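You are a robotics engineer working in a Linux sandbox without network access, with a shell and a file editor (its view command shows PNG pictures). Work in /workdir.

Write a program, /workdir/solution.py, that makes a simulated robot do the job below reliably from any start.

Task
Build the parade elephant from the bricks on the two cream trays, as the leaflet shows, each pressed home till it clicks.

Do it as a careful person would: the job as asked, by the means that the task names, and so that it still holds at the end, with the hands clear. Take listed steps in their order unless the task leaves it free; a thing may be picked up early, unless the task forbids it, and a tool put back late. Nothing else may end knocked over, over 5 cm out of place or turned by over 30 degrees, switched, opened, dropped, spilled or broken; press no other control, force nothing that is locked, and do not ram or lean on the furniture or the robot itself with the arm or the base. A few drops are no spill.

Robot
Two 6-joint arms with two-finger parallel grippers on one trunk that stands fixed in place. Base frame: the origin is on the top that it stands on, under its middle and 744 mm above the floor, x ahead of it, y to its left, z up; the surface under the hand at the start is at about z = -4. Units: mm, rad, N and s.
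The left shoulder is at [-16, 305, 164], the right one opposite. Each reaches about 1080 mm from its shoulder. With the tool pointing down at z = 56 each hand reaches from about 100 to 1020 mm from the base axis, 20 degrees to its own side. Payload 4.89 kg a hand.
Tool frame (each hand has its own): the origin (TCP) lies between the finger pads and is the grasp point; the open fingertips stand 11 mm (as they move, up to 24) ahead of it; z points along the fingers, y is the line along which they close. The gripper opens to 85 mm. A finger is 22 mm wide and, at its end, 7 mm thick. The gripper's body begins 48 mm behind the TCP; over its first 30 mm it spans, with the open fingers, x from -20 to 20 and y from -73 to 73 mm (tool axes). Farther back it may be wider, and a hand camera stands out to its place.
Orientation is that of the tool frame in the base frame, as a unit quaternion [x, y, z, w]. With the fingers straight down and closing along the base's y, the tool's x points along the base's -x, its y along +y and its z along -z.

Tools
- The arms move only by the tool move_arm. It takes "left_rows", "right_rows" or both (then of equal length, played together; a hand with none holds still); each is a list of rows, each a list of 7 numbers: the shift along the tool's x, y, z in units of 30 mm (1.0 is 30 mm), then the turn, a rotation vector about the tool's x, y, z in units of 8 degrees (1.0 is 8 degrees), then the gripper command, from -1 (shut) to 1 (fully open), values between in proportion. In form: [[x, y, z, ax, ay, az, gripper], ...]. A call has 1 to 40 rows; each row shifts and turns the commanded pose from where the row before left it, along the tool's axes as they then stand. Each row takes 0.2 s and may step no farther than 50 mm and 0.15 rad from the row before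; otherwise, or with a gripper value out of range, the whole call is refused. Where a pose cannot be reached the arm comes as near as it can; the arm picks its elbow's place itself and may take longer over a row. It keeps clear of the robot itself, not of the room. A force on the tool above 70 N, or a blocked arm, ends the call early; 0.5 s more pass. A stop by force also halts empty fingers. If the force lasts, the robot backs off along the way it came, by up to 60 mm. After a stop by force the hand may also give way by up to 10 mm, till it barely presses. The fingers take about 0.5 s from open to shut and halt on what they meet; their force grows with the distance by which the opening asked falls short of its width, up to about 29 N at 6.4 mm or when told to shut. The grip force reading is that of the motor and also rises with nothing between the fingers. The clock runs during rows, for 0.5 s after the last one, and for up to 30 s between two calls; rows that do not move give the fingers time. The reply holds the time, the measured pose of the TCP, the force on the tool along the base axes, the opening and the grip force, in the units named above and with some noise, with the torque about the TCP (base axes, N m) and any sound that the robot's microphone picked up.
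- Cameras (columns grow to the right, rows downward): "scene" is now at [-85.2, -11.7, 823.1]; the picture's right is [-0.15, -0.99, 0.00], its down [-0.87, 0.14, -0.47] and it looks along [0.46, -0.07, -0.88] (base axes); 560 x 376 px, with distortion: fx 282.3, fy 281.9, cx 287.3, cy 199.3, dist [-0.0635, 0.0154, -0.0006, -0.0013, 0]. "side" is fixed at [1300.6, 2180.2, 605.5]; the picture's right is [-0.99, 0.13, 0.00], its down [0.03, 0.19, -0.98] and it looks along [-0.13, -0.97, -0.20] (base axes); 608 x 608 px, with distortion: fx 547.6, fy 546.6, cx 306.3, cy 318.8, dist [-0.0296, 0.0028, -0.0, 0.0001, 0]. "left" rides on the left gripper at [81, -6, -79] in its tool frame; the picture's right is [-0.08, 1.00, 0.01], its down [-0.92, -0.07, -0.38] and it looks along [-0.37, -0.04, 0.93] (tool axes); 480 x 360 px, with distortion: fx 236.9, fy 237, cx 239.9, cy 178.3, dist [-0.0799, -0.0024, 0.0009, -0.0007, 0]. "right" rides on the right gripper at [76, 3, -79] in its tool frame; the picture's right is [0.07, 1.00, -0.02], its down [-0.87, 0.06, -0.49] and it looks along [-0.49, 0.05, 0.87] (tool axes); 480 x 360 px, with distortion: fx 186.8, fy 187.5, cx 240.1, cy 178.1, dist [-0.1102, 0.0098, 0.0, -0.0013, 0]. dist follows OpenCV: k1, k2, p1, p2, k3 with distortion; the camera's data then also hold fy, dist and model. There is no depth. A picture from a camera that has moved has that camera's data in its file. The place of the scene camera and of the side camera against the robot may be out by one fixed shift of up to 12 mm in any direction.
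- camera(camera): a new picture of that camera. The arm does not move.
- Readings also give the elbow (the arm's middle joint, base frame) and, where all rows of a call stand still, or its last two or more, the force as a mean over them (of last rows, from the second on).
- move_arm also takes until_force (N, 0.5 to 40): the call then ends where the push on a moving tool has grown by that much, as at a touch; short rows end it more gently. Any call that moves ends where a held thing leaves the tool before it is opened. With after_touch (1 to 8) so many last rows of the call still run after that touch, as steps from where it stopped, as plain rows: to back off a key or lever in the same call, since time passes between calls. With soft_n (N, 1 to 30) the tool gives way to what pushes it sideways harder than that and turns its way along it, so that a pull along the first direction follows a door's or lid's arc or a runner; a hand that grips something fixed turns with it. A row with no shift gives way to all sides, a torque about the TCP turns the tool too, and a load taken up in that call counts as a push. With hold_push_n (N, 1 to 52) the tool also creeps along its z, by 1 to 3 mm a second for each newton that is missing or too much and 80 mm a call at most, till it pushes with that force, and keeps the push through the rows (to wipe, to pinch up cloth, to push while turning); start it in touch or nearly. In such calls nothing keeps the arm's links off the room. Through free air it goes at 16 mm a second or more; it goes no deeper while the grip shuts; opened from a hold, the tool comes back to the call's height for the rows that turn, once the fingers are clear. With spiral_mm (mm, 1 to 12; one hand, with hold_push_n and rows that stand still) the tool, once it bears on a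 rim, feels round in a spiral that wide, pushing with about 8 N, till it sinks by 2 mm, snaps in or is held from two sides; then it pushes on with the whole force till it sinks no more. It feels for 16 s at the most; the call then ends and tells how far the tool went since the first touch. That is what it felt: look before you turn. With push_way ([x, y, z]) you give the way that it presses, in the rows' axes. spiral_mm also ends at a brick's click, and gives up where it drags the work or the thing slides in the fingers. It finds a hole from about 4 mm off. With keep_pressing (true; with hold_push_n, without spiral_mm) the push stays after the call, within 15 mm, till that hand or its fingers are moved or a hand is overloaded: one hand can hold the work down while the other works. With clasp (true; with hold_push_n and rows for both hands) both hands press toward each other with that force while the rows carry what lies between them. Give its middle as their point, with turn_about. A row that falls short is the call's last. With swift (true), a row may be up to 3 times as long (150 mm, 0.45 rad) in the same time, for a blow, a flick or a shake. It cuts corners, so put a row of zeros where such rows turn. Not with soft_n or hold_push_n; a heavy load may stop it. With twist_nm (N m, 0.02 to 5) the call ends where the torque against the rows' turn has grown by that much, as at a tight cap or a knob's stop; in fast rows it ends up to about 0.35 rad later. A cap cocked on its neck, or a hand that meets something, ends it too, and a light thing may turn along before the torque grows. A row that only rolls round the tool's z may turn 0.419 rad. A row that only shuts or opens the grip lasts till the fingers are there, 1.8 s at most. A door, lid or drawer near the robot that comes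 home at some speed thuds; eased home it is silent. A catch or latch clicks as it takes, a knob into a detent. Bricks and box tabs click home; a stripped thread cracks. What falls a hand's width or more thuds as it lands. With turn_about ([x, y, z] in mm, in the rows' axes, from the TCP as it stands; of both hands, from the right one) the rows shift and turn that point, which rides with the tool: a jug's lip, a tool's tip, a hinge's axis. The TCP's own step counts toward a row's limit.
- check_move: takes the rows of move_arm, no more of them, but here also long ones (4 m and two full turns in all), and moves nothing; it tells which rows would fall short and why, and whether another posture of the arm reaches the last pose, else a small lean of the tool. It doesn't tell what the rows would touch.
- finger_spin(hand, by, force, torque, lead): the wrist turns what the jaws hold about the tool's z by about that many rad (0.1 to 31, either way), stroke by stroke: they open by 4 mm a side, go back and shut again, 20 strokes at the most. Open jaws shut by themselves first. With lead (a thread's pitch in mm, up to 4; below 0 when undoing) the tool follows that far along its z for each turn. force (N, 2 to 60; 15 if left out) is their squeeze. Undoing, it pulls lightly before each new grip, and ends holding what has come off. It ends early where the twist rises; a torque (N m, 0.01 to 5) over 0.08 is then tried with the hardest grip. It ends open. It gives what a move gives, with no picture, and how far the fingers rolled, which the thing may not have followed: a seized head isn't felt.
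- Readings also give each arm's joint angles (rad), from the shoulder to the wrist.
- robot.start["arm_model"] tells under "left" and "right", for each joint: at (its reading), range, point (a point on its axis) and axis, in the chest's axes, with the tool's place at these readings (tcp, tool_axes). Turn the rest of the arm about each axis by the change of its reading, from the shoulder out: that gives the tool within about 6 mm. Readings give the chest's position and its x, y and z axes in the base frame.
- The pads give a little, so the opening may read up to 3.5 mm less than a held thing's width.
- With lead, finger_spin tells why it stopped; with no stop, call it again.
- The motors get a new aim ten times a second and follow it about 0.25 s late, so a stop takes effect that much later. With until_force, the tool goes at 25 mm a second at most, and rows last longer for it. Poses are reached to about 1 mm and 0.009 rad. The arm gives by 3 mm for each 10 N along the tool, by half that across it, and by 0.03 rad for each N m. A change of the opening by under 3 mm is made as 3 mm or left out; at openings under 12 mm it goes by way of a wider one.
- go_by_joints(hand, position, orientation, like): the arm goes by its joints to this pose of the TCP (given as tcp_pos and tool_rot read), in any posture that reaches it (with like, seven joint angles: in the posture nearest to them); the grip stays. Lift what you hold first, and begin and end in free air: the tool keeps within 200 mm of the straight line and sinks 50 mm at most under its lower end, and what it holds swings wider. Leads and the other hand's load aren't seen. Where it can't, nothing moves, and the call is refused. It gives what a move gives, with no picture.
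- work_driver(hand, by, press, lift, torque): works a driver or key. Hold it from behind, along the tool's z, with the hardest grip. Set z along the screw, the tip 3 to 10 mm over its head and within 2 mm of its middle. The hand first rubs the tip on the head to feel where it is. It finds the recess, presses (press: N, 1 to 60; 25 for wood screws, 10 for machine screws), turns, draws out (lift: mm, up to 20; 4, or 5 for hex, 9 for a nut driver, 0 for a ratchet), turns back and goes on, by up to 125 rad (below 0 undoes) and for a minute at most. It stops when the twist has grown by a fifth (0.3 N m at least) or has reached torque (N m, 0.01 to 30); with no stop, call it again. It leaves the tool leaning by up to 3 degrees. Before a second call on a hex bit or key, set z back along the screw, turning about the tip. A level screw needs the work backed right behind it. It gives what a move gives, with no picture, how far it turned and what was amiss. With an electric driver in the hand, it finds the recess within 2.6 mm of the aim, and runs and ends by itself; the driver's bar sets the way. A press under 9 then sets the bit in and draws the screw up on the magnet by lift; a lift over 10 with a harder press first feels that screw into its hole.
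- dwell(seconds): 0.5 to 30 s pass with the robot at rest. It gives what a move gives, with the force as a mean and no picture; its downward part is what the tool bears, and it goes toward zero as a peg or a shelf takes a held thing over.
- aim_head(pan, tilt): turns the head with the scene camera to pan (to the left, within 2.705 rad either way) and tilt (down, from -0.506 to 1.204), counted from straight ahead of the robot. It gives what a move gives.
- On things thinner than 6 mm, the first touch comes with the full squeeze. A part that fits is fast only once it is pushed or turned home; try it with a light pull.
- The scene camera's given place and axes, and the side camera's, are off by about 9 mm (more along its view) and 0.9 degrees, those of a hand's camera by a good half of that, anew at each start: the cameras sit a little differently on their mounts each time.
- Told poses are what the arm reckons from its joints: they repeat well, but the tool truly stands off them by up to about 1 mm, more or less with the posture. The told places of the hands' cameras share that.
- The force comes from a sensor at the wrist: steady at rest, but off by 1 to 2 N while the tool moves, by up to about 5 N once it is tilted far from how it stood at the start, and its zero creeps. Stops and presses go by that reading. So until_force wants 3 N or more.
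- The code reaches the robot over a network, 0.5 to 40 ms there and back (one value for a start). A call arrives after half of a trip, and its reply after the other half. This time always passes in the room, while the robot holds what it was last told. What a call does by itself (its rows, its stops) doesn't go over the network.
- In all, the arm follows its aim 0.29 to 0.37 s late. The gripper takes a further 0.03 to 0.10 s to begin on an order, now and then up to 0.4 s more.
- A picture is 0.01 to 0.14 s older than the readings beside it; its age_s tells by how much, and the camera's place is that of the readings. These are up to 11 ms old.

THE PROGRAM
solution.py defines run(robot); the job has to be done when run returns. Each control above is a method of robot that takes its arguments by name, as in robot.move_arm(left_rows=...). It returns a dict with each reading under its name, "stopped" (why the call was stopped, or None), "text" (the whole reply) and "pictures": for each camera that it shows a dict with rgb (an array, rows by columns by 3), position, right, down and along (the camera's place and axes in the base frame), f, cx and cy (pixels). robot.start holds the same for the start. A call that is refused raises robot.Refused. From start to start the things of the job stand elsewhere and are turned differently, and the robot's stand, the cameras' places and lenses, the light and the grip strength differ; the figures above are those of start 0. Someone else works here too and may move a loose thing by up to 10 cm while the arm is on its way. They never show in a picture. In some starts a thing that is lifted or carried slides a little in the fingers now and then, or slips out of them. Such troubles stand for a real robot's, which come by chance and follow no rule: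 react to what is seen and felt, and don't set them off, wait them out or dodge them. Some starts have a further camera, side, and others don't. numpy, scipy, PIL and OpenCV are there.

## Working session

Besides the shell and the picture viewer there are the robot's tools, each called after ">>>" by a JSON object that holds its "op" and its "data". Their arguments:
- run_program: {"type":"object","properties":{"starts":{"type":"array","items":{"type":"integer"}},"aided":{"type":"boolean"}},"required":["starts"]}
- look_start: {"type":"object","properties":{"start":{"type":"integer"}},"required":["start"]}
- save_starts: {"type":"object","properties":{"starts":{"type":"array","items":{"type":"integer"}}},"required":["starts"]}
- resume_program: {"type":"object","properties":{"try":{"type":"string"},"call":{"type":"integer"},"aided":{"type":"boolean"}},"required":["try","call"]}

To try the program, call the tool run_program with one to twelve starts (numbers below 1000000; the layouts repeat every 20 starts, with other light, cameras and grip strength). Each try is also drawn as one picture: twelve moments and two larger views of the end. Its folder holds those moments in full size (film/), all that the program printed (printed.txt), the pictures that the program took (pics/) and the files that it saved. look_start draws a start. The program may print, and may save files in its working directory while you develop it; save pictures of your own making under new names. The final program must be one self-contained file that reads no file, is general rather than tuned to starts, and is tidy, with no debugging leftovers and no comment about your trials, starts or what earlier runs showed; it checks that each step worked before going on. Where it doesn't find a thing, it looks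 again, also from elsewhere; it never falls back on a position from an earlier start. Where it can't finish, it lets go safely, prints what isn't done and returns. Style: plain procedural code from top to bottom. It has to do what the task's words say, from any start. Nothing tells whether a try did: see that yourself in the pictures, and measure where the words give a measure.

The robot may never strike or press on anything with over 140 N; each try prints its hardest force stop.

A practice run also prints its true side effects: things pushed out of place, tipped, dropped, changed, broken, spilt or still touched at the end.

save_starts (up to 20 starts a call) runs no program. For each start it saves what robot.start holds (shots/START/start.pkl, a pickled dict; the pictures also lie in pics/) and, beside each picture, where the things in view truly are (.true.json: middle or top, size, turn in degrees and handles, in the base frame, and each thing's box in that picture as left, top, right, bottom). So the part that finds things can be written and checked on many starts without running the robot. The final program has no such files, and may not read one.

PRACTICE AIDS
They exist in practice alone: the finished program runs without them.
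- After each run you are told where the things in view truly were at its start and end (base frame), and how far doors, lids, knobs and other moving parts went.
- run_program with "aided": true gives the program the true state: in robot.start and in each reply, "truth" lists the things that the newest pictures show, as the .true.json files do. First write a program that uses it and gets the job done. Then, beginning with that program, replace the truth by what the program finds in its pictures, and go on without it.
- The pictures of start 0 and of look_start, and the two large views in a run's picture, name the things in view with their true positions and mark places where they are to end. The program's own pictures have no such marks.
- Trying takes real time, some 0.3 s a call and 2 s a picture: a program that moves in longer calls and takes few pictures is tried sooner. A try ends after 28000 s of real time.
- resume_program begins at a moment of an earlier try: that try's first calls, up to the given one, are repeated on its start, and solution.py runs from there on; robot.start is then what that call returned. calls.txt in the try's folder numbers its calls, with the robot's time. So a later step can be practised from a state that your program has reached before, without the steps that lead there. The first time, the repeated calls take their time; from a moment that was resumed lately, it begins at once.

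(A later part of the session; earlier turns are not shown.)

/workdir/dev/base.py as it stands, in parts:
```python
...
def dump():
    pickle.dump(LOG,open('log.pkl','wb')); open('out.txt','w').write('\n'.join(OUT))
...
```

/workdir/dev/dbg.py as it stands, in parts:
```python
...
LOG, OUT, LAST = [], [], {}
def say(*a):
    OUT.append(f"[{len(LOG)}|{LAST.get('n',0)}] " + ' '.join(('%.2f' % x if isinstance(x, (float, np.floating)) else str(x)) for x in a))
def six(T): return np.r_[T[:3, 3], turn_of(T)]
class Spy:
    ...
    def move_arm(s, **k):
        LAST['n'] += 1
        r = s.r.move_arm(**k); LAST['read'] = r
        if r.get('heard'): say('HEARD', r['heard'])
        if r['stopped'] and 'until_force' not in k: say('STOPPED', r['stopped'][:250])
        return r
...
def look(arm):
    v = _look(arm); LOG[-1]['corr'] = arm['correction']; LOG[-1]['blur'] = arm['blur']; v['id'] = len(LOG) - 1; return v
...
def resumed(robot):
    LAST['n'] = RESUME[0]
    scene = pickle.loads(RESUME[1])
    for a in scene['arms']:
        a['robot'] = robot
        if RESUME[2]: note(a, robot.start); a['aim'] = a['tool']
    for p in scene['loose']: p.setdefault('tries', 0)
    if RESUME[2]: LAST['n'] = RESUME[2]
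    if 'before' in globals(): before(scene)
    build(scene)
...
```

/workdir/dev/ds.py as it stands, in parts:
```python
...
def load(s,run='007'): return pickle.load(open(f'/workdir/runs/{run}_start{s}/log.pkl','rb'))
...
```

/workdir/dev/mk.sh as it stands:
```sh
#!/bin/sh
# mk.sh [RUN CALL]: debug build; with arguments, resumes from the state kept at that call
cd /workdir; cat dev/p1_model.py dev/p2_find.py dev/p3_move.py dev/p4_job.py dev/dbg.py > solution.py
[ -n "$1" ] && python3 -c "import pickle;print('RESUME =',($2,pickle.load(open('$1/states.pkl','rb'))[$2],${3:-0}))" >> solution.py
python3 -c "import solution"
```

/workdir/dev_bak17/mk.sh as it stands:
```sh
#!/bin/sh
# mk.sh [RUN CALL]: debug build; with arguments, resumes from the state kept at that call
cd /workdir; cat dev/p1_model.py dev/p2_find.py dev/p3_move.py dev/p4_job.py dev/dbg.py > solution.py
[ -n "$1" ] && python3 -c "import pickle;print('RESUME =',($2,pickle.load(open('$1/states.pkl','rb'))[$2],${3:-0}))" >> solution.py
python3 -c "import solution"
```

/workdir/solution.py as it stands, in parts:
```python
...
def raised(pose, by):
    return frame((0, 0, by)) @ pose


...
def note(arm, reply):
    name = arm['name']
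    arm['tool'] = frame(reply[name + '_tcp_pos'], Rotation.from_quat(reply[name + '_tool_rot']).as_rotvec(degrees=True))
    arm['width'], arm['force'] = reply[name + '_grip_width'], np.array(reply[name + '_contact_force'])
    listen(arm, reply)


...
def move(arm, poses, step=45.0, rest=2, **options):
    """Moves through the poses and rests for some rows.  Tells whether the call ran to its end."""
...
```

```bash
cd /workdir; sed -n 162,185p runs/022_start17/out.txt; echo; awk '/===== 6 grey slope/,/===== 9 orange/' runs/022_start15/out.txt | cut -c1-170; tail -12 runs/022_start14/out.txt
```

```text
[70|355] ===== 6 grey slope -3 0 3
[71|358] inspect grey slope [ 306.29 -193.87  157.81] 0.84
[71|359] grasp (180, 0, 6.5, 5, 0, np.float64(22.0)) True
[72|361]   pre [-0.31 -1.06 -0.   -0.   -0.    0.17] 0.84
[72|364]   gripped 31.50 [-0.26  0.18 -0.35  0.13  0.09  0.07]
[73|368]   held [ 0.71 -1.05  0.   -0.    0.03  0.01] 0.27
[73|368]      slip [-3.77 -0.73  4.48  0.03 17.63  0.14] 0.34
[73|368]      slip [ 0.04 -1.16  3.31  0.01 -0.94  0.58] 0.65
[73|368]   SLIPPED [ 0.04 -1.16  3.31  0.01 -0.94  0.58] 0.65
[73|368]   plate [ 0.85 -1.4  -0.16] 0.79
[73|372]   touch [-0.16 -0.37  5.2 ] 0 [ 0.4 -0.9  0.2]
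[74|373]   plate [ 0.31 -0.36 -0.29] 0.75
[74|373]   miss 0.69 [-0.47 -0.25  4.7 ] True
[74|374]   PRESS grey slope (0, 0) [-0.05 -0.41  1.3 ] 0 [ 0.7 -0.5  0.9]
[75|375]   held [-0.45  0.02  0.   -0.03  0.02  0.51] 0.63
[75|375]      slip [-0.69  0.1   0.43 -0.01  2.28  0.49] 0.61
[75|375]   plate [ 0.37 -0.17 -0.13] 0.75
[75|375]   seen after [ 0.03 -0.32  1.29]
[75|381]   top [-42.   -0.   82.8] 20 [ 0.21  0.33  0.01  0.19  0.14 -0.15] 0.00 5
[75|385]   top [-38.   -0.   82.8] 26 [-0.31 -0.01 -0.19  0.19  0.14 -0.15] 0.00 5
[75|389]   top [-46.   -0.   82.8] 32 [-0.49 -0.2  -0.19 -0.35 -0.11  0.27] 0.00 5
[75|393]   top [-42.   -0.   82.8] 40 [ 0.41 -0.36 -0.09 -0.05 -0.32  0.34] 0.00 5
[75|397]   top [-42.   -0.   82.8] 40 [ 0.03 -0.56 -0.29  0.12  0.23  0.27] 0.00 5
[75|398] ===== 7 pink slope 2 -1 4

[67|335] ===== 6 grey slope -3 0 3
[68|338] inspect grey slope [ 393.83  130.72 -116.56] 0.85
[68|339] grasp (180, 0, 6.5, 5, 0, np.float64(18.7)) True
[69|341]   pre [ 0.73  0.08 -0.   -0.   -0.    0.02] 0.82
[69|344]   gripped 31.70 [ 0.25  0.46  0.35  0.04  0.16 -0.  ]
[70|350] seek plate [384.61 -70.82  -0.68   0.     0.   132.82] 0.84
[71|353]   held [ 0.24 -1.26 -0.   -0.03 -0.02  0.54] 0.56
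[71|353]      slip [ 0.51 -1.33 -0.44  0.03 -1.17  0.55] 0.57
[71|353]      slip [ 0.61 -1.32 -0.46 -0.03 -0.8   0.54] 0.56
[71|353]      slip [  6.84  -0.11 -10.57   0.03  18.69   0.12] 0.41
[71|353]      slip [ 8.18 -1.79 -7.7  -0.    2.59  0.13] 0.44
[71|353]      slip [ 0.88 -1.12 -0.93  0.05 12.22  0.18] 0.41
[71|353]      slip [ 8.12 -1.8  -7.63 -0.01  2.41  0.12] 0.44
[71|353]      slip [ 0.36 -1.3  -0.3   0.05  1.01  0.58] 0.54
[71|353]      slip [ 0.55 -1.32 -0.46 -0.06 -1.27  0.53] 0.57
[71|353]   plate [ 0.51 -3.57 -0.1 ] 0.80
[72|357] seek plate [384.69 -71.07  -0.68   0.     0.   132.86] 0.84
[73|362] seek plate [384.68 -71.08  -0.68   0.     0.   132.88] 0.83
[74|365]   held [-0.38 -0.91 -0.01 -0.02 -0.01  0.45] 0.53
[74|365]      slip [ 0.25 -1.   -0.92  0.04 -1.21  0.54] 0.53
[74|365]      slip [ 0.33 -1.   -1.02  0.01 -1.68  0.53] 0.54
[74|365]      slip [-0.19 -1.01 -0.53  0.04  5.62  0.4 ] 0.38
[74|365]      slip [ 8.54 -1.08 -8.85  0.01  4.24  0.25] 0.42
[74|365]      slip [-0.01 -1.01 -0.68  0.04  9.38  0.26] 0.36
[74|365]      slip [ 7.99 -1.21 -8.31 -0.01  2.77  0.14] 0.42
[74|365]      slip [-0.04 -1.01 -0.55  0.01  9.59  0.28] 0.37
[74|365]      slip [ 0.39 -0.99 -1.1  -0.04 -2.17  0.5 ] 0.54
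[74|365]   plate [ 0.97 -3.46 -0.12] 0.78
[74|371] set down [ 434.97 -379.09   32.6     0.    180.      0.  ] -15.00 0.02
[74|372]    at [-1.03 -0.11 -0.3  -0.34  0.   -0.34]
[75|381] inspect grey slope [ 436.4  -378.91 -179.77] 0.83
[75|382] grasp (180, 0, 6.5, 5, 0, np.float64(50.0)) True
[76|384]   pre [ 0.65 -0.44 -0.   -0.    0.    0.53] 0.86
[76|387]   gripped 31.70 [-0.09 -0.29  0.52 -0.11 -0.23  0.23]
[77|391]   held [ 0.94 -0.75 -0.01 -0.02 -0.    0.24] 0.52
[77|391]      slip [ 1.57 -0.73 -0.58  0.01  9.22  0.1 ] 0.42
[77|391]      slip [ 2.03 -0.66 -1.38 -0.01 -1.23  0.2 ] 0.54
[77|391]      slip [ 6.99 -1.14 -7.38 -0.05 24.39 -0.28] 0.43
[77|391]      slip [ 2.05 -0.67 -1.38 -0.01 -1.19  0.21] 0.54
[77|391]      slip [ 6.18 -0.96 -6.02 -0.06 24.28 -0.29] 0.44
[77|391]      slip [ 2.03 -0.66 -1.37 -0.03 -1.27  0.18] 0.54
[77|391]      slip [ 5.46 -0.9  -5.07 -0.06 23.08 -0.2 ] 0.44
[77|391]      slip [ 2.07 -0.66 -1.43 -0.03 -1.4   0.18] 0.54
[77|391]   plate [0.75 0.9  0.28] 0.78
[77|395]   touch [-0.04 -0.06  3.51] 0 [ 1.4 -0.5  2.4]
[78|396]   plate [ 0.23  0.25 -0.15] 0.77
[78|396]   miss 0.63 [-0.26 -0.43  3.51] True
[78|397] HEARD click
[78|397]   PRESS grey slope (0, 0) [-0.6  -0.8   0.11] 1 [ 1.1 -0.9  2.6]
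[78|400] ===== 7 pink slope 2 -1 4
[79|403]   beside orange plate [ 351.07 -290.98  167.36] 0.88
[79|403] inspect pink slope [ 280.3  -296.07   -0.21] 0.84
[79|404] grasp (0, 0, 6.5, 5, 0, np.float64(14.5)) True
[80|406]   pre [ 0.44 -0.38  0.   -0.   -0.    0.19] 0.72
[80|409]   gripped 31.70 [-0.3   0.27  0.62  0.23 -0.    0.25]
[81|413]   held [-0.47 -0.61 -0.01  0.   -0.24  0.15] 0.83
[81|413]      slip [ 0.21 -0.53 -1.08  0.01 -1.37  0.07] 0.84
[81|413]   plate [-0.79  0.99  0.54] 0.79
[81|417]   touch [0.19 0.52 3.9 ] 0 [ 1.4 -0.7  1.6]
[82|418]   plate [-0.14 -0.31  0.01] 0.75
[82|418]   miss 0.89 [0.33 0.83 3.9 ] True
[82|420]   touch [-0.46  0.23  4.01] 0 [0.5 0.  2.2]
[83|421]   plate [ 0.06  0.13 -0.04] 0.73
[83|421]   miss 0.54 [-0.51  0.12  4.01] True
[83|423]   PRESS pink slope (0, 0) [-0.59 -0.07  3.61] 0 [0.7 0.  2.2]
[84|424]   held [-0.51 -0.59 -0.02 -0.01 -0.07  0.18] 0.73
[84|424]      slip [ 1.17 -0.35 -2.25 -0.01 -0.87  0.07] 0.74
[84|424]   plate [-0.2   0.06 -0.03] 0.74
[84|424]   seen after [-0.36 -0.12  3.61]
[84|426]   touch [0.33 0.33 3.81] 0 [ 1.  -0.7  2.4]
[85|427]   plate [-0.21 -0.26  0.07] 0.76
[85|427]   miss 0.78 [0.53 0.54 3.81] True
[85|429]   PRESS pink slope (0, 0) [0.53 0.4  3.61] 0 [ 1.1 -0.7  2.6]
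[86|430]   held [-0.75 -0.72 -0.02 -0.01 -0.03  0.3 ] 0.75
[86|430]      slip [ 0.82 -0.53 -2.09 -0.01 -0.6   0.14] 0.76
[86|430]   plate [-0.04 -0.06 -0.01] 0.75
[86|430]   seen after [0.44 0.24 3.62]
[86|432]   touch [ 0.97 -0.15  3.52] 0 [ 1.8 -0.6  1.8]
[87|433]   plate [ 0.56 -0.12 -0.05] 0.74
[87|433]   miss 0.62 [0.42 0.01 3.52] True
[87|435]   PRESS pink slope (1, 0) [ 0.48 -0.16  3.52] 0 [ 1.4 -0.8  3.2]
[88|436]   held [-0.6  -0.65 -0.02 -0.01 -0.02  0.3 ] 0.73
[88|436]      slip [ 1.14 -0.38 -2.31 -0.01 -0.52  0.1 ] 0.75
[88|436]   plate [-0.02 -0.06 -0.04] 0.75
[88|436]   seen after [0.58 0.08 3.52]
[88|438]   touch [-0.99  0.46  3.62] 0 [ 1.3 -0.4  2.5]
[89|439]   plate [-0.02 -0.1   0.03] 0.72
[89|439]   miss 0.58 [-0.98  0.55  3.62] True
[89|441]   PRESS pink slope (-1, 0) [-0.89  0.01  3.41] 0 [ 0.7 -0.3  2.8]
[90|442]   held [-1.12 -0.67 -0.02 -0.    0.07  0.14] 0.71
[90|442]      slip [ 1.08 -0.3  -2.91 -0.   -0.06  0.  ] 0.75
[90|442]   plate [-0.05 -0.18 -0.08] 0.71
[90|442]   seen after [-0.84 -0.27  3.41]
[90|444]   touch [0.46 0.23 3.52] 0 [ 1.5 -0.6  2. ]
[91|445]   plate [0.06 0.26 0.07] 0.73
[91|445]   miss 0.99 [ 0.37 -0.07  3.52] True
[91|447]   touch [0.13 1.08 3.52] 0 [ 1.1 -0.5  2.2]
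[92|448]   plate [ 0.1  -0.15 -0.06] 0.74
[92|448]   miss 0.52 [0.05 1.27 3.52] True
[92|450]   PRESS pink slope (0, 0.8) [0.   0.91 3.42] 0 [ 1.7 -0.2  2.9]
[93|451]   held [-1.08 -0.87 -0.02  0.    0.01 -0.11] 0.71
[93|451]      slip [ 0.97 -0.59 -2.6   0.01 -0.29 -0.24] 0.73
[93|451]   plate [-0.28 -0.35  0.03] 0.74
[93|451]   seen after [0.08 1.27 3.42]
[93|453]   touch [-0.02 -1.08  1.81] 0 [ 1.2 -0.7  2.4]
[93|454] HEARD click
[93|454]   PRESS pink slope (0, -0.8) [-0.   -1.65 -0.89] 1 [1.1 0.  3.1]
[93|457] ===== 7 pink slope 2 1 4
[94|462] inspect pink slope [275.16 200.39 -12.16] 0.78
[94|463] grasp (0, 0, 6.5, 5, 0, np.float64(14.3)) True
[95|465]   pre [ 0.14 -0.36  0.   -0.   -0.   -0.16] 0.74
[95|468]   gripped 31.70 [-0.56  0.43  0.55 -0.13 -0.1  -0.23]
[96|472]   held [ 0.2  -0.5  -0.   -0.04  0.06  0.26] 0.80
[96|472]      slip [ 0.53 -0.59 -0.57 -0.04 -0.03  0.27] 0.80
[96|472]   plate [ 0.86  0.61 -0.47] 0.80
[96|476]   touch [ 0.13 -0.18  3.51] 0 [ 0.1  0.6 -0.3]
[97|477]   plate [-0.35 -0.09 -0.07] 0.79
[97|477]   miss 0.49 [ 0.46 -0.06  3.51] True
[97|478] HEARD click
[97|478]   PRESS pink slope (0, 0) [-0.13  0.34  0.51] 1 [0.  0.7 0.7]
[97|481] ===== 8 yellow 2x2 -1 0 4
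[98|486] inspect yellow 2x2 [ 299.79 -439.86   85.15] 0.88
[98|495] grasp (270, 4, 6.5, 5, 0, np.float64(4.0)) True
[99|497]   pre [ 0.63 -0.34 -0.   -0.   -0.   -0.02] 0.84
[99|500]   gripped 31.70 [-0.62  0.05 -2.28  0.11 -0.12  0.08]
[100|504]   held [-0.09 -0.45 -0.02  0.    0.37  0.3 ] 0.81
[100|504]      slip [ 0.95 -0.27 -1.61 -0.    1.28  0.28] 0.82
[100|504]   plate [-0.41 -0.12  0.38] 0.80
[100|508]   touch [-0.15  0.64  3.09] 0 [ 1.6 -1.1  2.4]
[101|509]   plate [ 0.67 -0.01  0.16] 0.80
[101|509]   miss 1.13 [-0.82  0.7   3.2 ] True
[101|511]   touch [-0.16 -0.05  4.2 ] 0 [ 1.7 -1.3  2.2]
[102|512]   plate [-0.11  0.31  0.5 ] 0.80
[102|512]   miss 0.42 [-0.06 -0.22  4.2 ] True
[102|513]   PRESS yellow 2x2 (0, 0) [-0.13 -0.34  3.71] 0 [ 1.3 -1.   2.8]
[103|514]   held [-0.54 -0.35 -0.01 -0.    0.02  0.26] 0.68
[103|514]      slip [ 0.68 -0.2  -1.96 -0.    0.04  0.21] 0.67
[103|514]   plate [-0.16 -0.03 -0.  ] 0.79
[103|514]   seen after [-0.48 -0.41  3.7 ]
[103|516]   touch [ 0.15 -0.13  4.23] 0 [ 1.6 -0.6  2.5]
[104|517]   plate [ 0.08 -0.    0.04] 0.80
[104|517]   miss 0.14 [ 0.07 -0.12  4.23] True
[104|518]   PRESS yellow 2x2 (0, 0) [ 0.06 -0.29  3.92] 0 [ 2.  -0.2  2.3]
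[105|519]   held [-0.54 -0.27 -0.01 -0.   -0.04  0.3 ] 0.66
[105|519]      slip [ 0.54 -0.09 -1.78 -0.01 -0.97  0.18] 0.67
[105|519]   plate [-0.13 -0.16  0.06] 0.79
[105|519]   seen after [ 0.19 -0.19  3.92]
[105|521]   touch [0.81 0.6  3.72] 0 [ 1.2 -0.7  2.2]
[106|522]   plate [ 0.07  0.06 -0.03] 0.78
[106|522]   miss 0.62 [0.73 0.53 3.72] True
[106|523]   PRESS yellow 2x2 (1, 0) [0.66 0.47 3.6 ] 0 [ 1.5 -0.5  2.8]
[107|524]   held [-0.62 -0.41 -0.01  0.   -0.01  0.24] 0.61
[107|524]      slip [ 0.94 -0.18 -2.32 -0.01 -0.59  0.12] 0.63
[107|524]      slip [ 0.69  0.03 -1.11  0.01 -7.8  -0.01] 0.52
[107|524]      slip [ 1.01 -0.19 -2.48 -0.   -0.08  0.17] 0.61
[107|524]      slip [ 12.43   1.8  -11.94  -0.02   3.44   0.27] 0.32
[107|524]      slip [ 1.63 -0.02 -3.11 -0.   17.76 -0.03] 0.40
[107|524]      slip [ 12.21   1.81 -11.37  -0.02   3.92   0.28] 0.31
[107|524]      slip [ 1.05 -0.21 -2.56  0.01  0.4   0.24] 0.60
[107|524]      slip [ 0.66  0.04 -1.03  0.01 -7.82 -0.01] 0.52
[107|524]   plate [-0.15  0.03 -0.06] 0.80
[107|524]   seen after [0.73 0.56 3.6 ]
[107|526]   touch [-0.93  0.26  2.73] 0 [ 1.9 -1.   1.9]
[108|527]   plate [0.23 0.28 0.03] 0.79
[108|527]   miss 0.20 [-1.17 -0.01  3.2 ] True
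[108|528] HEARD click
[108|528]   PRESS yellow 2x2 (-1, 0) [-1.74 -0.06 -0.01] 1 [ 1.7 -0.5  3.1]
[108|531] ===== 8 grey slope 4 0 4
[109|536] inspect grey slope [251.56 267.05 -14.14] 0.81
[109|537] grasp (0, 0, 6.5, 5, 0, np.float64(5.9)) True
[110|539]   pre [ 0.45 -0.4  -0.   -0.   -0.    0.3 ] 0.71
[110|542]   gripped 31.70 [-0.68  0.74  0.45  0.09 -0.24  0.11]
[111|546]   held [ 1.16 -0.57  0.   -0.03 -0.18  0.67] 0.76
[111|546]      slip [ 0.99 -0.51  0.17 -0.03 -0.64  0.68] 0.76
[111|546]   plate [-0.56 -0.79 -0.52] 0.78
[112|550] seek plate [384.49 -70.58  -0.68   0.     0.   133.38] 0.85
[113|553]   held [ 0.73 -0.89  0.   -0.03 -0.19  0.61] 0.75
[113|553]      slip [ 0.69 -0.83  0.02 -0.04 -0.69  0.62] 0.75
[113|553]   plate [ 0.74 -2.18 -0.02] 0.78
[114|557] seek plate [384.21 -70.27  -0.68   0.     0.   133.43] 0.84
[115|560]   held [ 0.79 -0.82  0.   -0.03 -0.21  0.56] 0.76
[115|560]      slip [ 0.8  -0.8  -0.06 -0.03 -0.83  0.57] 0.77
[115|560]   plate [ 0.2  -2.28 -0.04] 0.78
[115|564]   touch [ 0.42 -1.34  4.69] 0 [ 0.6 -0.4  0.8]
[116|565]   plate [-0.31  0.19 -0.06] 0.74
[116|565]   miss 1.98 [ 0.73 -1.47  4.69] True
[116|567]   touch [ 0.66 -1.54  4.49] 0 [0.6 0.1 0.2]
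[117|568]   plate [0.03 0.   0.01] 0.74
[117|568]   miss 2.02 [ 0.64 -1.55  4.49] True
[117|570]   touch [ 0.23 -2.27  4.59] 0 [0.8 0.1 0.1]
[118|571]   plate [-0.15 -0.3  -0.03] 0.74
[118|571]   miss 2.27 [ 0.38 -1.93  4.59] True
[118|573]   touch [-0.21 -2.7   4.49] 0 [ 0.5  1.  -0.3]
[119|574]   plate [-0.46  0.38 -0.05] 0.73
[119|574]   miss 3.30 [ 0.25 -3.03  4.49] True
[119|576]   touch [ 0.57 -2.84  4.49] 0 [-0.1  0.5  0.3]
[120|577]   plate [-0.2  -0.14 -0.  ] 0.73
[120|577]   miss 3.09 [ 0.77 -2.69  4.49] True
[120|578]   PRESS grey slope (0, 0) [ 0.56 -2.63  4.39] 0 [0.2 0.2 0.6]
[121|579]   held [ 0.94 -0.6   0.   -0.01 -0.36  0.13] 0.80
[121|579]      slip [ 0.07 -0.48  0.81 -0.03 -1.62  0.35] 0.83
[121|579]   plate [-0.1   0.   -0.04] 0.73
[121|579]   seen after [ 0.53 -2.37  4.4 ]
[121|581]   touch [ 0.13 -1.99  4.61] 0 [-0.1  0.4  0. ]
[122|582]   plate [-0.16  0.01 -0.05] 0.75
[122|582]   miss 2.07 [ 0.3  -1.94  4.61] True
[122|584]   touch [-0.37 -0.85  4.41] 0 [ 0.4 -0.1 -0.7]
[123|585]   plate [-0.52  0.17 -0.05] 0.74
[123|585]   miss 1.05 [ 0.15 -0.95  4.41] True
[123|587]   touch [ 0.01 -0.82  4.51] 0 [0.3 1.3 0.2]
[124|588]   plate [0.01 0.02 0.  ] 0.74
[124|588]   miss 0.91 [-0.01 -0.84  4.51] True
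[124|589]   PRESS grey slope (0, 0) [-0.16 -0.76  4.2 ] 0 [0.  0.3 1.2]
[125|590]   held [ 0.53 -1.04 -0.   -0.02 -0.36  0.29] 0.79
[125|590]      slip [-0.2  -0.97  0.52 -0.04 -1.89  0.58] 0.84
[125|590]   plate [-0.24 -0.26 -0.02] 0.73
[125|590]   seen after [ 0.5  -0.91  4.2 ]
[125|592]   touch [-0.01 -0.44  3.5 ] 0 [-0.1  0.5 -1. ]
[126|593]   plate [-0.49  0.73 -0.78] 0.75
[126|593]   miss 0.70 [ 0.49 -0.28  3.5 ] True
[126|594] HEARD click
[126|594]   PRESS grey slope (1, 0) [ 0.39 -0.07  0.  ] 1 [-0.2  0.2  0.6]
[126|597] ===== 9 orange plate -1 0 5
[109|564]   plate [-1.14  0.54 -0.67] 0.84
[109|568]   touch [ 0.01 -0.17  3.8 ] 0 [-0.2 -0.3  2.4]
[110|569]   plate [-0.16 -0.15 -0.04] 0.80
[110|569]   miss 0.25 [0.17 0.01 3.8 ] True
[110|570] HEARD click
[110|570]   PRESS red plate (0, 0) [ 0.24 -0.3   0.3 ] 1 [-0.2  0.   3.5]
[111|577] seek plate [366.71 -16.77  -1.05  -0.     0.    60.32] 0.28
[112|580] seek plate [367.86 -15.83  -1.05   0.     0.    59.26] 0.25
[113|583] seek plate [373.55 -19.74  -1.05  -0.     0.    57.83] 0.26
[114|586] seek plate [492.13 679.75  -1.05  -0.     0.   134.71] 0.00
[115|589] seek plate [391.57 -32.03  -1.05   0.    -0.    57.72] 0.85
[115|591] END time 973.20 cpu 112.83
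```

```bash
cd /workdir; sed -n 370,384p runs/022_start17/calls.txt | cut -c1-260; echo; sed -n 343,366p runs/022_start15/calls.txt | cut -c1-260; cat dev/t18.py; python3 - <<'E'
import pickle
L=pickle.load(open('/workdir/runs/022_start15/log.pkl','rb'))
print(L[82].keys()); print(L[82]['truth'][:3]); print(L[82]['text'][:600])
s=pickle.load(open('/workdir/shots/15/start.pkl','rb'))
print(s['arm_model']['left'])
for i in (70,73,110,112,114,115,116,117,118,119,120,121,122,123,124,125):
    r=L[i]['read']; print(i,L[i]['cam'],r[L[i]['cam']+'_joint angles'] if L[i]['cam']+'_joint angles' in r else r.keys(), r[L[i]['cam']+'_tcp_pos'])
E
```

```text
370 600.0 s move_arm
371 601.9 s move_arm
372 603.6 s move_arm
373 603.6 s camera
374 607.5 s move_arm
375 607.5 s camera
376 609.3 s move_arm
377 610.4 s move_arm
378 612.1 s move_arm
379 613.1 s move_arm
380 615.0 s move_arm
381 617.9 s move_arm
382 619.2 s move_arm
383 620.1 s move_arm
384 622.0 s move_arm

343 512.1 s move_arm
344 513.1 s move_arm
345 514.7 s move_arm
346 514.7 s check_move
347 514.7 s check_move
348 514.7 s check_move
349 518.5 s move_arm
350 518.5 s camera
351 519.8 s check_move
352 525.3 s move_arm
353 525.3 s camera
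354 527.8 s move_arm
355 527.8 s check_move
356 533.2 s move_arm
357 533.2 s camera
358 534.6 s check_move
359 534.6 s check_move
360 534.6 s check_move
361 536.2 s move_arm
362 536.2 s camera
363 537.5 s check_move
364 542.9 s move_arm
365 542.9 s camera
366 546.2 s move_arm
# lean of the structure (mm of the layer-3 grey 2x4 from the plate's spine) over the run
import pickle,sys,numpy as np,re
for d in sys.argv[1:]:
    L=pickle.load(open(d+'/log.pkl','rb')); out=[]
    marks=[(int(m[1]),m[2]) for m in re.finditer(r'\[(\d+)\|\d+\] ===== \d (\w+ \w+)',open(d+'/out.txt').read())]
    for (a,k),(b,_) in list(zip(marks,marks[1:]+[(len(L),0)]))[9:]:
        T=[r['truth'] for r in L[a:b] if r['tag']=='seat']
        if not T: continue
        base=[t for t in T[0] if 'base' in t['name']]
        if not base: continue
        out.append(k[:6]+':'+''.join(str(t['tilt']) for t in sorted(T[0],key=lambda t:t['centre'][2]) if 'grey' in t['name'] and np.hypot(*(np.array(t['centre'])-base[0]['centre'])[:2])<70 and t['centre'][2]<base[0]['centre'][2]+78))
    print(d[5:],' '.join(out))
dict_keys(['stopped', 'text', 'taken', 'truth', 'pictures', 'cam', 'tag', 'n', 'read', 'corr', 'blur', 'load', 'P', 'built', 'place', 'table'])
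[{'name': 'green base plate', 'centre': [385.0, -69.0, 4.0], 'size': [160.0, 96.0, 11.0], 'yaw': -46.0, 'tilt': 0, 'foot_top_z': [-1.0, 9.0]}, {'name': 'grey two-by-two brick', 'centre': [374.0, -58.0, 36.0], 'size': [32.0, 32.0, 23.0], 'yaw': -46.0, 'tilt': 0, 'foot_top_z': [24.0, 48.0]}, {'name': 'grey two-by-two brick', 'centre': [374.0, -58.0, 17.0], 'size': [32.0, 32.0, 23.0], 'yaw': -46.0, 'tilt': 0, 'foot_top_z': [5.0, 29.0]}]
taken
{'at': [0.33144, 0.17645, 0.0, 1.49837, 1.67482, 1.57115, 0.33179], 'range': [[-2.96706, 2.96706], [-1.65806, 1.95477], [0.0, 0.0], [0.03491, 2.86234], [-1.15192, 4.76475], [-2.96706, 2.96706], [-3.05433, 3.05433]], 'point': [[60.0, 420.0, 0.0], [15.1, 289.5, 0.0], [15.1, 289.5, 0.0], [128.3, 389.1, 418.4], [496.9, 262.2, 377.7], [455.6, 142.1, 377.7], [550.2, 109.6, 277.7]], 'axis': [[0.0, 0.0, -1.0], [0.3254, 0.9456, 0.0], [0.0, 0.0, 0.0], [0.3254, 0.9456, 0.0], [-0.3254, -0.9456, 0.0], [0.9456, -0.3254, 0.0], [-0.0001, -0.0003, 1.0]], 'slides': [False, False, False, False, False, False, False], 'tcp': [550.2, 109.7, 135.7], 'tool_axes': [[-1.0, -0.0002, -0.0001], [-0.0002, 1.0, 0.0003], [0.0001, 0.0003, -1.0]]}
70 left [0.757, 0.417, 0.0, 1.628, 2.046, 1.567, 3.058] [418.6, -104.6, 131.8]
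73 left [0.759, 0.412, 0.0, 1.63, 2.047, 1.567, 3.063] [417.7, -105.2, 133.5]
110 left [0.74, 0.152, 0.0, 1.932, 2.084, 1.566, 3.061] [342.4, -21.0, 149.6]
112 left [0.744, 0.147, 0.0, 1.932, 2.082, 1.562, 3.053] [339.4, -22.3, 152.1]
114 left [0.749, 0.147, 0.0, 1.932, 2.086, 1.571, 3.06] [339.8, -22.5, 152.1]
115 left [0.737, 0.194, 0.0, 1.984, 2.182, 1.56, 3.058] [341.4, -20.4, 116.0]
116 left [0.737, 0.194, 0.0, 1.984, 2.182, 1.56, 3.058] [341.5, -20.4, 115.8]
117 left [0.737, 0.194, 0.0, 1.983, 2.18, 1.56, 3.056] [342.3, -20.2, 115.9]
118 left [0.738, 0.197, 0.0, 1.977, 2.173, 1.567, 3.06] [343.2, -20.4, 115.8]
119 left [0.735, 0.194, 0.0, 1.983, 2.182, 1.559, 3.056] [342.9, -20.0, 115.8]
120 left [0.735, 0.195, 0.0, 1.983, 2.182, 1.559, 3.056] [343.0, -20.2, 115.7]
121 left [0.744, 0.197, 0.0, 1.981, 2.183, 1.571, 3.063] [342.7, -21.0, 115.9]
122 left [0.742, 0.195, 0.0, 1.984, 2.19, 1.564, 3.061] [342.4, -22.0, 115.7]
123 left [0.742, 0.195, 0.0, 1.984, 2.19, 1.564, 3.061] [342.4, -22.2, 115.8]
124 left [0.738, 0.195, 0.0, 1.983, 2.189, 1.56, 3.058] [342.6, -22.3, 115.5]
125 left [0.74, 0.199, 0.0, 1.983, 2.189, 1.56, 3.061] [342.6, -23.0, 114.8]
```

```bash
cd /workdir; cat > dev/t19.py <<'E'
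# offsets (tool axes) at the presses, by arm
import pickle,sys,re,numpy as np
from scipy.spatial.transform import Rotation as R
for d in sys.argv[1:]:
    L=pickle.load(open(d+'/log.pkl','rb')); rows={'left':[], 'right':[]}
    for l in open(d+'/out.txt'):
        m=re.match(r'\[(\d+)\|\d+\] +PRESS (\w+ \w+) \(.*?\) \[(.*?)\] (-?\d)',l)
        if not m: continue
        e=L[int(m[1])-1]
        if e['tag']!='seat': continue
        off=np.array(m[3].split(),float); cam=e['cam']
        t=R.from_quat(e['read'][cam+'_tool_rot']).as_matrix().T@e['P'][:3,:3]@off
        rows[cam].append('%s%d:%.1f,%.1f'%('' if m[4]!='0' else 'x',round((e['place'][2,3]-6)/19.2),t[0],t[1]))
    for k in rows: print(d[5:],k[0],' '.join(rows[k]))
E
python3 dev/t19.py runs/022_* runs/018_start1[23] runs/017_*; grep -h calibrated runs/022_*/out.txt
```

```text
022_start14 l 0:-0.8,0.3 0:0.2,0.5 1:0.1,0.2 x2:-0.6,0.2 2:-0.1,1.0 3:-0.9,-0.2 3:0.9,-0.2 4:-0.3,0.4 4:0.1,0.4 5:0.2,0.3
022_start14 r 0:-0.1,-0.0 1:-0.0,-0.1 x1:-0.8,-0.3 1:-1.1,-0.1 2:-0.3,-0.5 x3:-1.0,-0.4 3:-1.3,-0.2 x4:0.2,0.2 4:-0.1,0.3 4:0.5,0.4 5:-0.5,-0.1
022_start15 l 0:-1.4,-0.1 0:-0.4,-0.6 1:-0.8,-0.1 2:-0.4,-0.1 3:0.3,0.1 4:-0.3,0.1 x4:-0.6,-2.6 x4:0.2,-0.7 4:-0.4,-0.1 5:-0.5,-0.1
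022_start15 r 0:-1.0,0.1 1:-0.5,-0.3 1:-0.5,0.7 2:-0.3,1.0 3:-1.1,-0.6 3:0.6,-0.8 x4:-0.1,-0.6 x4:0.4,0.5 x4:-0.2,0.5 x4:0.0,-0.9 x4:0.9,0.0 4:-1.6,-0.0 x4:-0.2,0.3 x4:0.1,0.3 x4:0.7,-0.5 4:-1.7,0.1 5:-0.8,-0.1
022_start16 l 1:-1.1,-0.6 1:-0.8,0.3 1:0.6,0.0 2:-0.5,0.0 3:0.1,0.4 x4:0.0,0.9 4:0.1,-0.4 4:-0.6,-0.1 4:0.0,0.1 5:-1.4,0.2
022_start16 r 0:0.5,-1.0 0:-0.5,-0.8 0:-0.7,-1.1 2:-0.2,-0.1 3:-1.3,0.1 3:0.3,-0.6 4:-0.3,0.2 5:0.1,-0.1
022_start17 l 0:-1.0,0.5 0:-0.5,-0.0 1:0.3,0.3 2:0.1,0.4 3:-0.4,-0.3 4:0.5,-0.0 4:-0.4,0.4 4:0.7,0.7 5:-0.1,1.1
022_start17 r 0:-0.4,-0.0 1:0.0,-0.2 1:-0.6,-0.1 2:-0.5,-0.3 3:-0.1,-0.3 x3:0.1,-0.4 4:0.0,-0.4 x5:-0.6,0.3 5:-0.9,0.4
022_start18 l 0:-1.0,0.1 1:-1.1,-0.4 x2:-0.3,-0.3 2:-0.6,0.2 3:0.1,0.6 3:-1.3,0.2 4:0.2,-0.1 4:-0.5,0.2 4:-0.3,0.1 5:-0.7,-0.5
022_start18 r x0:-0.3,0.1 0:-1.0,0.3 0:-0.1,-0.7 1:-0.4,0.0 1:-1.3,-0.3 x2:-0.8,0.1 3:-0.4,-0.4 4:-0.9,-0.2 5:-0.4,-0.6
022_start24 l 0:-0.1,-0.2 0:-0.3,-0.8 1:0.2,0.0 2:-0.3,-0.7 3:-0.5,-0.3 3:-0.4,0.2 4:-0.3,0.3 4:-0.8,-0.9 5:-0.4,-0.7
022_start24 r 0:-0.6,0.3 1:0.2,0.6 x1:-0.9,0.2 1:-0.4,0.5 2:-0.2,-0.0 3:-0.4,-0.7 4:0.4,0.1 4:-0.8,0.3 5:0.1,0.1
018_start12 l x0:-1.2,1.2 0:-0.5,0.3 0:-0.9,0.5 1:-1.2,0.1 1:0.3,0.6 3:-1.0,-0.8 4:-1.0,0.4 4:-1.0,0.5 4:-0.2,-0.4 x5:0.3,0.3 5:-0.6,0.2
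018_start12 r 0:-0.9,-0.4 1:-0.5,-0.3 2:-0.6,-0.6 2:-0.3,-0.4 3:-0.3,0.0 3:-0.4,0.3 4:0.3,0.2 5:-0.2,-0.1
018_start13 l x0:-0.5,0.5 x0:-0.9,0.6 x0:0.1,0.6 0:-1.5,-0.1 0:-1.3,-0.1 1:-0.7,0.1 1:-1.0,0.2 2:-0.2,0.3 3:-0.5,-0.4 4:-0.1,0.4 4:-0.9,-0.2 x5:0.4,-0.1 5:-0.4,0.0
018_start13 r 0:-0.8,-0.5 1:-1.5,-1.2 2:-0.0,-1.0 x3:-0.8,-1.2 3:-0.3,-0.7 4:-0.3,0.5 4:-0.1,0.2 5:-0.5,0.3
017_start10 l 0:-0.4,-0.8 x1:-0.3,-0.7 1:-0.2,-0.4 x2:-0.2,-0.7 2:-0.7,-0.9 3:-0.6,0.1 3:0.0,-0.2 4:-0.4,0.8 4:-0.0,-0.1 4:-0.4,-0.5 x5:0.0,-0.1
017_start10 r 0:-0.5,0.4 0:-1.0,-0.1 1:-0.2,0.1 1:-0.8,0.6 2:-0.5,0.6 3:-1.0,0.3 4:-0.7,-0.9 5:-0.2,-0.5 5:0.5,0.6
017_start11 l 0:-0.3,-0.5 0:-1.0,-0.6 0:-0.5,-0.6 x1:-0.1,-1.0 1:0.1,0.0 1:-1.2,-0.8 2:-0.6,-0.3 3:-0.0,-0.8 4:-0.6,0.3 x5:-0.4,-0.1 x5:0.0,-0.3 5:-1.2,-0.5
017_start11 r 1:-0.5,0.4 2:-0.1,0.1 3:-0.8,-0.1 3:-0.3,0.5 4:-0.3,-0.4 4:-0.3,0.6 4:0.4,-0.2 5:0.3,0.1
017_start20 l 0:-1.3,-0.7 0:0.2,-0.1 1:-1.4,-0.1 1:-1.8,-0.3 2:-0.1,-0.1 3:-1.2,-0.5 3:0.6,0.3 4:-1.1,-0.5 5:-0.3,-0.4
017_start20 r 0:-1.2,0.2 1:-0.4,0.2 2:-0.4,0.2 3:-0.8,-0.1 4:-0.8,0.3 4:-0.7,0.4 4:-0.0,-0.2 5:-0.5,-0.2
017_start3 l 0:0.1,-0.8 0:-0.8,-0.7 0:-0.9,-0.1 1:0.1,-0.5 2:-0.5,-0.2 3:0.0,0.1 4:-0.7,1.0 4:-0.1,-0.4 x5:-0.2,0.3 x5:0.5,0.0 5:-0.9,-0.7
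017_start3 r 1:-0.2,-0.1 1:-1.7,0.4 2:-0.4,0.1 3:0.3,-0.3 3:-0.0,-0.2 4:-0.7,-0.7 4:-0.9,0.2 5:-0.6,-0.1
017_start5 l 0:-0.7,-0.0 1:-1.6,0.4 1:0.2,0.3 2:-0.3,0.1 3:-0.4,-0.5 3:-1.2,0.3 4:0.7,0.5 4:-0.1,-0.0 5:-0.7,-0.1
017_start5 r 0:-0.2,-0.2 0:-0.8,-0.6 1:-0.2,-0.6 x2:0.0,-0.8 2:-0.4,-1.0 3:-0.4,-0.4 4:-0.2,0.0 4:0.2,0.4 5:0.3,-0.5
017_start8 l 0:-2.0,0.5 0:-0.3,0.4 x1:-1.1,0.3 1:-1.0,0.3 2:-0.9,0.3 x3:-0.5,0.1 3:-0.2,-0.6 3:1.3,-0.5 4:0.2,0.2 4:-0.5,0.2 5:-0.1,0.1
017_start8 r 0:-0.7,-1.0 1:-0.5,-0.8 1:-0.4,-0.4 2:-0.4,0.4 3:-1.0,-0.3 4:0.0,-0.3 4:0.2,-0.7 5:-0.4,-0.3
[6|26] calibrated [ 2.06  4.28 -3.52 -0.05  0.7   0.34] -1.05 0.80
[12|50] calibrated [-4.58 -2.22  7.99 -0.26  0.74  0.2 ] -0.85 1.00
[6|26] calibrated [-4.99  4.34 -1.51 -0.03 -0.27  0.28] -0.68 0.65
[12|50] calibrated [ 1.86  1.8  -3.23 -0.69  0.81  0.25] -1.61 1.00
[6|26] calibrated [ 7.87 -1.76  5.27 -0.29  0.23  0.52] -9.00 1.00
[12|50] calibrated [-0.09 -1.96  2.41 -0.6   0.36  0.68] -9.20 1.00
[6|26] calibrated [ 1.46  3.2   0.77 -0.27  0.39  0.27] -5.78 0.80
[12|50] calibrated [-7.46  7.91  1.95  0.34 -0.24  1.24] -6.28 0.65
[6|26] calibrated [ 2.92 -0.17 -7.03  0.29  0.06  0.22] -2.15 1.00
[12|50] calibrated [-3.09 -3.47  7.59 -0.48 -0.   -0.16] -2.27 1.20
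[6|26] calibrated [ -2.6    1.21 -13.32  -0.08   0.3    0.31] -3.26 0.65
[12|50] calibrated [ -2.6    1.01 -12.66  -0.18   0.4    0.63] -2.86 0.80
```

```bash
cd /workdir; cat > dev/t20.py <<'E'
# offsets (tool axes) before the presses against success
import pickle,sys,re,numpy as np
from scipy.spatial.transform import Rotation as R
D=[]
for d in sys.argv[1:]:
    L=pickle.load(open(d+'/log.pkl','rb')); pre=None
    for l in open(d+'/out.txt'):
        m=re.match(r'\[(\d+)\|\d+\] +miss \S+ \[(.*?)\]',l)
        if m: pre=np.array(m[2].split(),float)
        m=re.match(r'\[(\d+)\|\d+\] +PRESS (\w+ \w+) \(.*?\) \[(.*?)\] (-?\d)',l)
        if not m or pre is None: continue
        e=L[int(m[1])-1]
        if e['tag']!='seat': continue
        off=np.array(m[3].split(),float); cam=e['cam']
        M=R.from_quat(e['read'][cam+'_tool_rot']).as_matrix().T@e['P'][:3,:3]
        D.append((d,cam,m[2],round((e['place'][2,3]-6)/19.2),m[4]!='0' or off[2]<2.2,*(M@pre)[:2],pre[2],*(M@off)[:2],off[2])); pre=None
pickle.dump(D,open('/tmp/D.pkl','wb'))
E
python3 dev/t20.py runs/022_* runs/018_start1[23] runs/017_* runs/016_*; python3 - <<'E'
import pickle,numpy as np
D=pickle.load(open('/tmp/D.pkl','rb'))
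A=np.array([d[3:] for d in D],float); ok=A[:,1]>0
print(len(A),ok.mean())
print('ok  pre',A[ok,2:5].mean(0),A[ok,2:5].std(0),'post',A[ok,5:].mean(0),A[ok,5:].std(0))
print('bad pre',A[~ok,2:5].mean(0),A[~ok,2:5].std(0),'post',A[~ok,5:].mean(0),A[~ok,5:].std(0))
for lo,hi in[(-3,-.5),(-.5,-.25),(-.25,0),(0,.25),(.25,.5),(.5,3)]:
    s=(A[:,2]>=lo)&(A[:,2]<hi); t=(A[:,3]>=lo)&(A[:,3]<hi); print(lo,hi,'x',s.sum(),ok[s].mean().round(2),'y',t.sum(),ok[t].mean().round(2))
for lo,hi in[(0,3.25),(3.25,3.5),(3.5,3.75),(3.75,4),(4,4.25),(4.25,4.5),(4.5,6)]:
    s=(A[:,4]>=lo)&(A[:,4]<hi); print(lo,hi,'z',s.sum(),ok[s].mean().round(2))
for l in range(6):
    s=A[:,0]==l; print(l,s.sum(),ok[s].mean().round(2),A[s&ok,2:].mean(0).round(2))
for k in sorted({d[2] for d in D}):
    s=np.array([d[2]==k for d in D]); print(k,s.sum(),ok[s].mean().round(2),A[s&ok,2:].mean(0).round(2))
E
```

```text
386 0.8756476683937824
ok  pre [-0.12321915 -0.03834677  3.66502959] [0.4218613  0.26993707 0.36410809] post [-0.39231502 -0.08308238  0.15310651] [0.54399783 0.4508138  0.96050011]
bad pre [-0.04174238 -0.01663251  4.41083333] [0.47246635 0.58924488 0.35191046] post [-0.21977535  0.08459492  4.121875  ] [0.4832324  0.70059694 0.43428416]
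-3 -0.5 x 72 0.9 y 23 0.61
-0.5 -0.25 x 74 0.92 y 72 0.92
-0.25 0 x 77 0.83 y 113 0.96
0 0.25 x 84 0.86 y 111 0.9
0.25 0.5 x 49 0.94 y 52 0.79
0.5 3 x 30 0.77 y 15 0.6
0 3.25 z 27 1.0
3.25 3.5 z 79 1.0
3.5 3.75 z 136 0.96
3.75 4 z 56 0.98
4 4.25 z 21 0.81
4.25 4.5 z 16 0.62
4.5 6 z 51 0.39
0 67 0.9 [-0.2  -0.04  3.64 -0.58 -0.13  0.13]
1 68 0.87 [-0.19 -0.02  3.66 -0.56 -0.08  0.13]
2 45 0.89 [-0.07 -0.03  3.83 -0.36 -0.06  0.29]
3 63 0.95 [-0.15 -0.04  3.68 -0.39 -0.13  0.11]
4 96 0.82 [-0.07 -0.02  3.55 -0.18  0.01  0.25]
5 47 0.85 [-0.04 -0.09  3.74 -0.32 -0.16 -0.04]
grey 2x2 158 0.88 [-0.18 -0.03  3.65 -0.55 -0.1   0.14]
grey 2x4 22 0.91 [-0.07 -0.05  3.87 -0.38 -0.21  0.12]
grey 2x6 22 0.91 [-0.05 -0.06  3.98 -0.33 -0.01  0.35]
grey slope 42 0.95 [-0.14  0.01  3.61 -0.18  0.    0.13]
orange plate 21 0.95 [-0.01 -0.11  3.76 -0.32 -0.2  -0.27]
pink slope 48 0.81 [-0.05 -0.07  3.4  -0.06  0.01  0.27]
red 2x4 21 0.95 [-0.21 -0.04  3.56 -0.58 -0.21  0.17]
red plate 26 0.77 [-0.06 -0.07  3.72 -0.31 -0.11  0.19]
yellow 2x2 26 0.77 [-0.05  0.02  3.79 -0.43  0.01  0.25]
```

```bash
cd /workdir/dev; cat > hook_x.py <<'E'

def before(scene):
    arm = scene['arms'][1]; r = arm['robot']; arm['opening'] = 0
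    say('start', r.start['text'][:400])
    rep = r.move_arm(right_rows=[[0,0,0,0,0,0,-1]]); note(arm, rep); arm['aim'] = arm['tool']
    say(rep['text'][:900], rep.get('heard'))
    for i in range(3):
        move(arm, [raised(arm['aim'], 2.5)], 1)
        v = look(arm)
        say('lift', arm['force'], six(arm['tool']), [(t['name'][:22], t['centre'], t['tilt']) for t in LAST['truth'] if 'base' in t['name'] or 'slop' in t['name'] or 'six' in t['name']])
    raise RuntimeError('stop')
E
sed -i "s/if RESUME\[2\]: note(a, robot.start); a\['aim'\] = a\['tool'\]/if RESUME[2] and 'left_tcp_pos' in robot.start: note(a, robot.start); a['aim'] = a['tool']/" dbg.py
./mk.sh runs/022_start17 355 374 && cat hook_x.py >> ../solution.py && echo ok
```

```text
ok
```

>>> {"op": "resume_program", "data": {"try": "022_start17", "call": 374, "aided": true}}

```text
start 17: the program ran to its end; ended at 614 s after 7 calls; force stops 0; side effects: elephant is still touched; picture: runs/023_start17/film.png
truly, at the start (base frame, mm): green base plate middle [281.0, 21.0, -1.0], turned -104.0 degrees; grey two-by-two brick middle [411.0, 252.0, 10.0], turned 3.0 degrees; grey two-by-two brick middle [276.0, -360.0, 10.0], turned 152.0 degrees; grey two-by-two brick middle [377.0, -258.0, 10.0], turned 171.0 degrees; grey two-by-two brick middle [246.0, 391.0, 10.0], turned -160.0 degrees; grey two-by-two brick middle [266.0, -282.0, 10.0], turned -4.0 degrees; grey two-by-two brick middle [411.0, 408.0, 10.0], turned 119.0 degrees; grey two-by-six brick middle [412.0, -172.0, 10.0], turned 28.0 degrees; grey two-by-two brick middle [51.0, 168.0, 6.0], turned -6.0 degrees; red two-by-four brick middle [359.0, 319.0, 10.0], turned -83.0 degrees; grey two-by-two sloped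 brick middle [254.0, 237.0, 10.0], turned -148.0 degrees; grey two-by-four brick middle [384.0, -343.0, 10.0], turned 6.0 degrees; pink two-by-two sloped brick middle [282.0, 307.0, 10.0], turned -103.0 degrees; pink two-by-two sloped brick middle [244.0, -201.0, 10.0], turned 85.0 degrees; grey two-by-two sloped brick middle [306.0, -194.0, 10.0], turned 159.0 degrees; yellow two-by-two brick middle [414.0, 350.0, 10.0], turned -94.0 degrees
truly, at the end (base frame, mm): green base plate middle [280.0, 17.0, 3.0], turned -107.0 degrees; grey two-by-two brick middle [284.0, 33.0, 15.0], turned -107.0 degrees; grey two-by-two brick middle [266.0, -27.0, 38.0], turned 163.0 degrees; grey two-by-two brick middle [298.0, 79.0, 13.0], turned -107.0 degrees; grey two-by-two brick middle [298.0, 80.0, 32.0], turned -17.0 degrees; grey two-by-two brick middle [266.0, -28.0, 18.0], turned -17.0 degrees; grey two-by-six brick middle [276.0, 4.0, 55.0], turned 73.0 degrees; red two-by-four brick middle [276.0, 5.0, 75.0], turned -17.0 degrees; grey two-by-two sloped brick middle [254.0, 237.0, 10.0], turned -148.0 degrees; grey two-by-four brick middle [294.0, 66.0, 72.0], turned 73.0 degrees; pink two-by-two sloped brick middle [282.0, 307.0, 10.0], turned -103.0 degrees; pink two-by-two sloped brick middle [244.0, -201.0, 10.0], turned 85.0 degrees; grey two-by-two sloped brick middle [266.0, -25.0, 77.0], turned -107.0 degrees; yellow two-by-two brick middle [414.0, 350.0, 10.0], turned -94.0 degrees; orange two-by-four building plate middle [462.0, -288.0, 3.0], turned -53.0 degrees; red two-by-two building plate middle [347.0, 212.0, 3.0], turned -104.0 degrees
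Traceback (most recent call last):
  File "solution.py", line 1411, in run
    try: (resumed if RESUME else _run)(Spy(robot))
         ~~~~~~~~~~~~~~~~~~~~~~~~~~~~~^^^^^^^^^^^^
  File "solution.py", line 1406, in resumed
    if 'before' in globals(): before(scene)
                              ~~~~~~^^^^^^^
  File "solution.py", line 1426, in before
    raise RuntimeError('stop')
RuntimeError: stop
```

```bash
cd /workdir; cut -c1-900 runs/023_start17/out.txt | head -60
```

```text
[0|374] start time: 607.5
left_tcp_pos: [398.5, 500.3, 320.5]
left_tool_rot: [0.0, 1.0, 0.0, 0.0]
left_contact_force: [-0.6, -0.7, -0.1]
left_moment: [0.1, -0.06, 0.02]
left_grip_width: 39.5
left_grip_force: 0.0
left_joint angles: [-0.628, -0.414, 0.0, 1.96, 1.546, 1.571, -0.628]
left_elbow: [-74.0, 314.1, 553.1]
right_tcp_pos: [267.2, -24.3, 92.5]
right_tool_rot: [-0.597, 0.802, -0.003, -0.005]
right_contact_f
[0|375] time: 608.4
left_tcp_pos: [398.5, 500.3, 320.5]
left_tool_rot: [0.0, 1.0, 0.0, 0.0]
left_contact_force: [-0.7, -0.5, -0.2]
left_mean force: [-0.64, -0.65, -0.11]
left_moment: [0.08, -0.08, 0.01]
left_grip_width: 39.5
left_grip_force: 0.0
left_joint angles: [-0.628, -0.414, 0.0, 1.96, 1.546, 1.571, -0.628]
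left_elbow: [-74.0, 314.1, 553.1]
right_tcp_pos: [267.2, -24.2, 92.8]
right_tool_rot: [-0.597, 0.802, -0.004, -0.006]
right_contact_force: [0.5, -0.8, 1.9]
right_mean force: [0.43, -0.69, 1.08]
right_moment: [0.34, 0.1, 0.0]
right_grip_width: 31.5
right_grip_force: 26.3
right_joint angles: [0.787, 0.07, 0.0, 2.199, 2.255, 1.578, -0.49]
right_elbow: [76.0, -393.9, 588.1]
right joints allow a turn about the tool's z of: [3.491, -2.443]
chest position: [-0.1, 0.1, 164.1]
chest axes: [[1.0, 0.0, 0.0], [0.0, 1.0, 0.0], [0.0, 0.0, 1.0]]
head pan, tilt: [0.147, 1.159] None
[1|377] lift [ 0.6 -0.8 -1. ] [ 266.9   -24.5    94.4   106.86 -143.56    1.43] [('green base plate', [280.0, 20.0, 0.0], 1), ('grey two-by-six brick', [276.0, 5.0, 52.0], 1), ('grey two-by-two sloped', [254.0, 237.0, 10.0], 0), ('pink two-by-two sloped', [282.0, 307.0, 10.0], 0), ('pink two-by-two sloped', [244.0, -201.0, 10.0], 0), ('grey two-by-two sloped', [267.0, -25.0, 72.0], 2)]
[2|379] lift [ 0.3 -1.  -0.6] [ 266.5   -24.8    97.    106.86 -143.56    1.43] [('green base plate', [280.0, 18.0, 2.0], 2), ('grey two-by-six brick', [276.0, 5.0, 54.0], 2), ('grey two-by-two sloped', [254.0, 237.0, 10.0], 0), ('pink two-by-two sloped', [282.0, 307.0, 10.0], 0), ('pink two-by-two sloped', [244.0, -201.0, 10.0], 0), ('grey two-by-two sloped', [267.0, -25.0, 74.0], 2)]
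[3|381] lift [ 0.6 -0.9 -1.1] [ 266.7   -24.8    99.2   106.86 -143.56    1.43] [('green base plate', [280.0, 17.0, 3.0], 3), ('grey two-by-six brick', [276.0, 4.0, 55.0], 3), ('grey two-by-two sloped', [254.0, 237.0, 10.0], 0), ('pink two-by-two sloped', [282.0, 307.0, 10.0], 0), ('pink two-by-two sloped', [244.0, -201.0, 10.0], 0), ('grey two-by-two sloped', [266.0, -25.0, 77.0], 2)]
[3|381] Traceback (most recent call last):
  File "solution.py", line 1411, in run
    try: (resumed if RESUME else _run)(Spy(robot))
         ~~~~~~~~~~~~~~~~~~~~~~~~~~~~~^^^^^^^^^^^^
  File "solution.py", line 1406, in resumed
    if 'before' in globals(): before(scene)
                              ~~~~~~^^^^^^^
  File "solution.py", line 1426, in before
    raise RuntimeError('stop')
RuntimeError: stop

[3|381] END time 613.70 cpu 0.21
```

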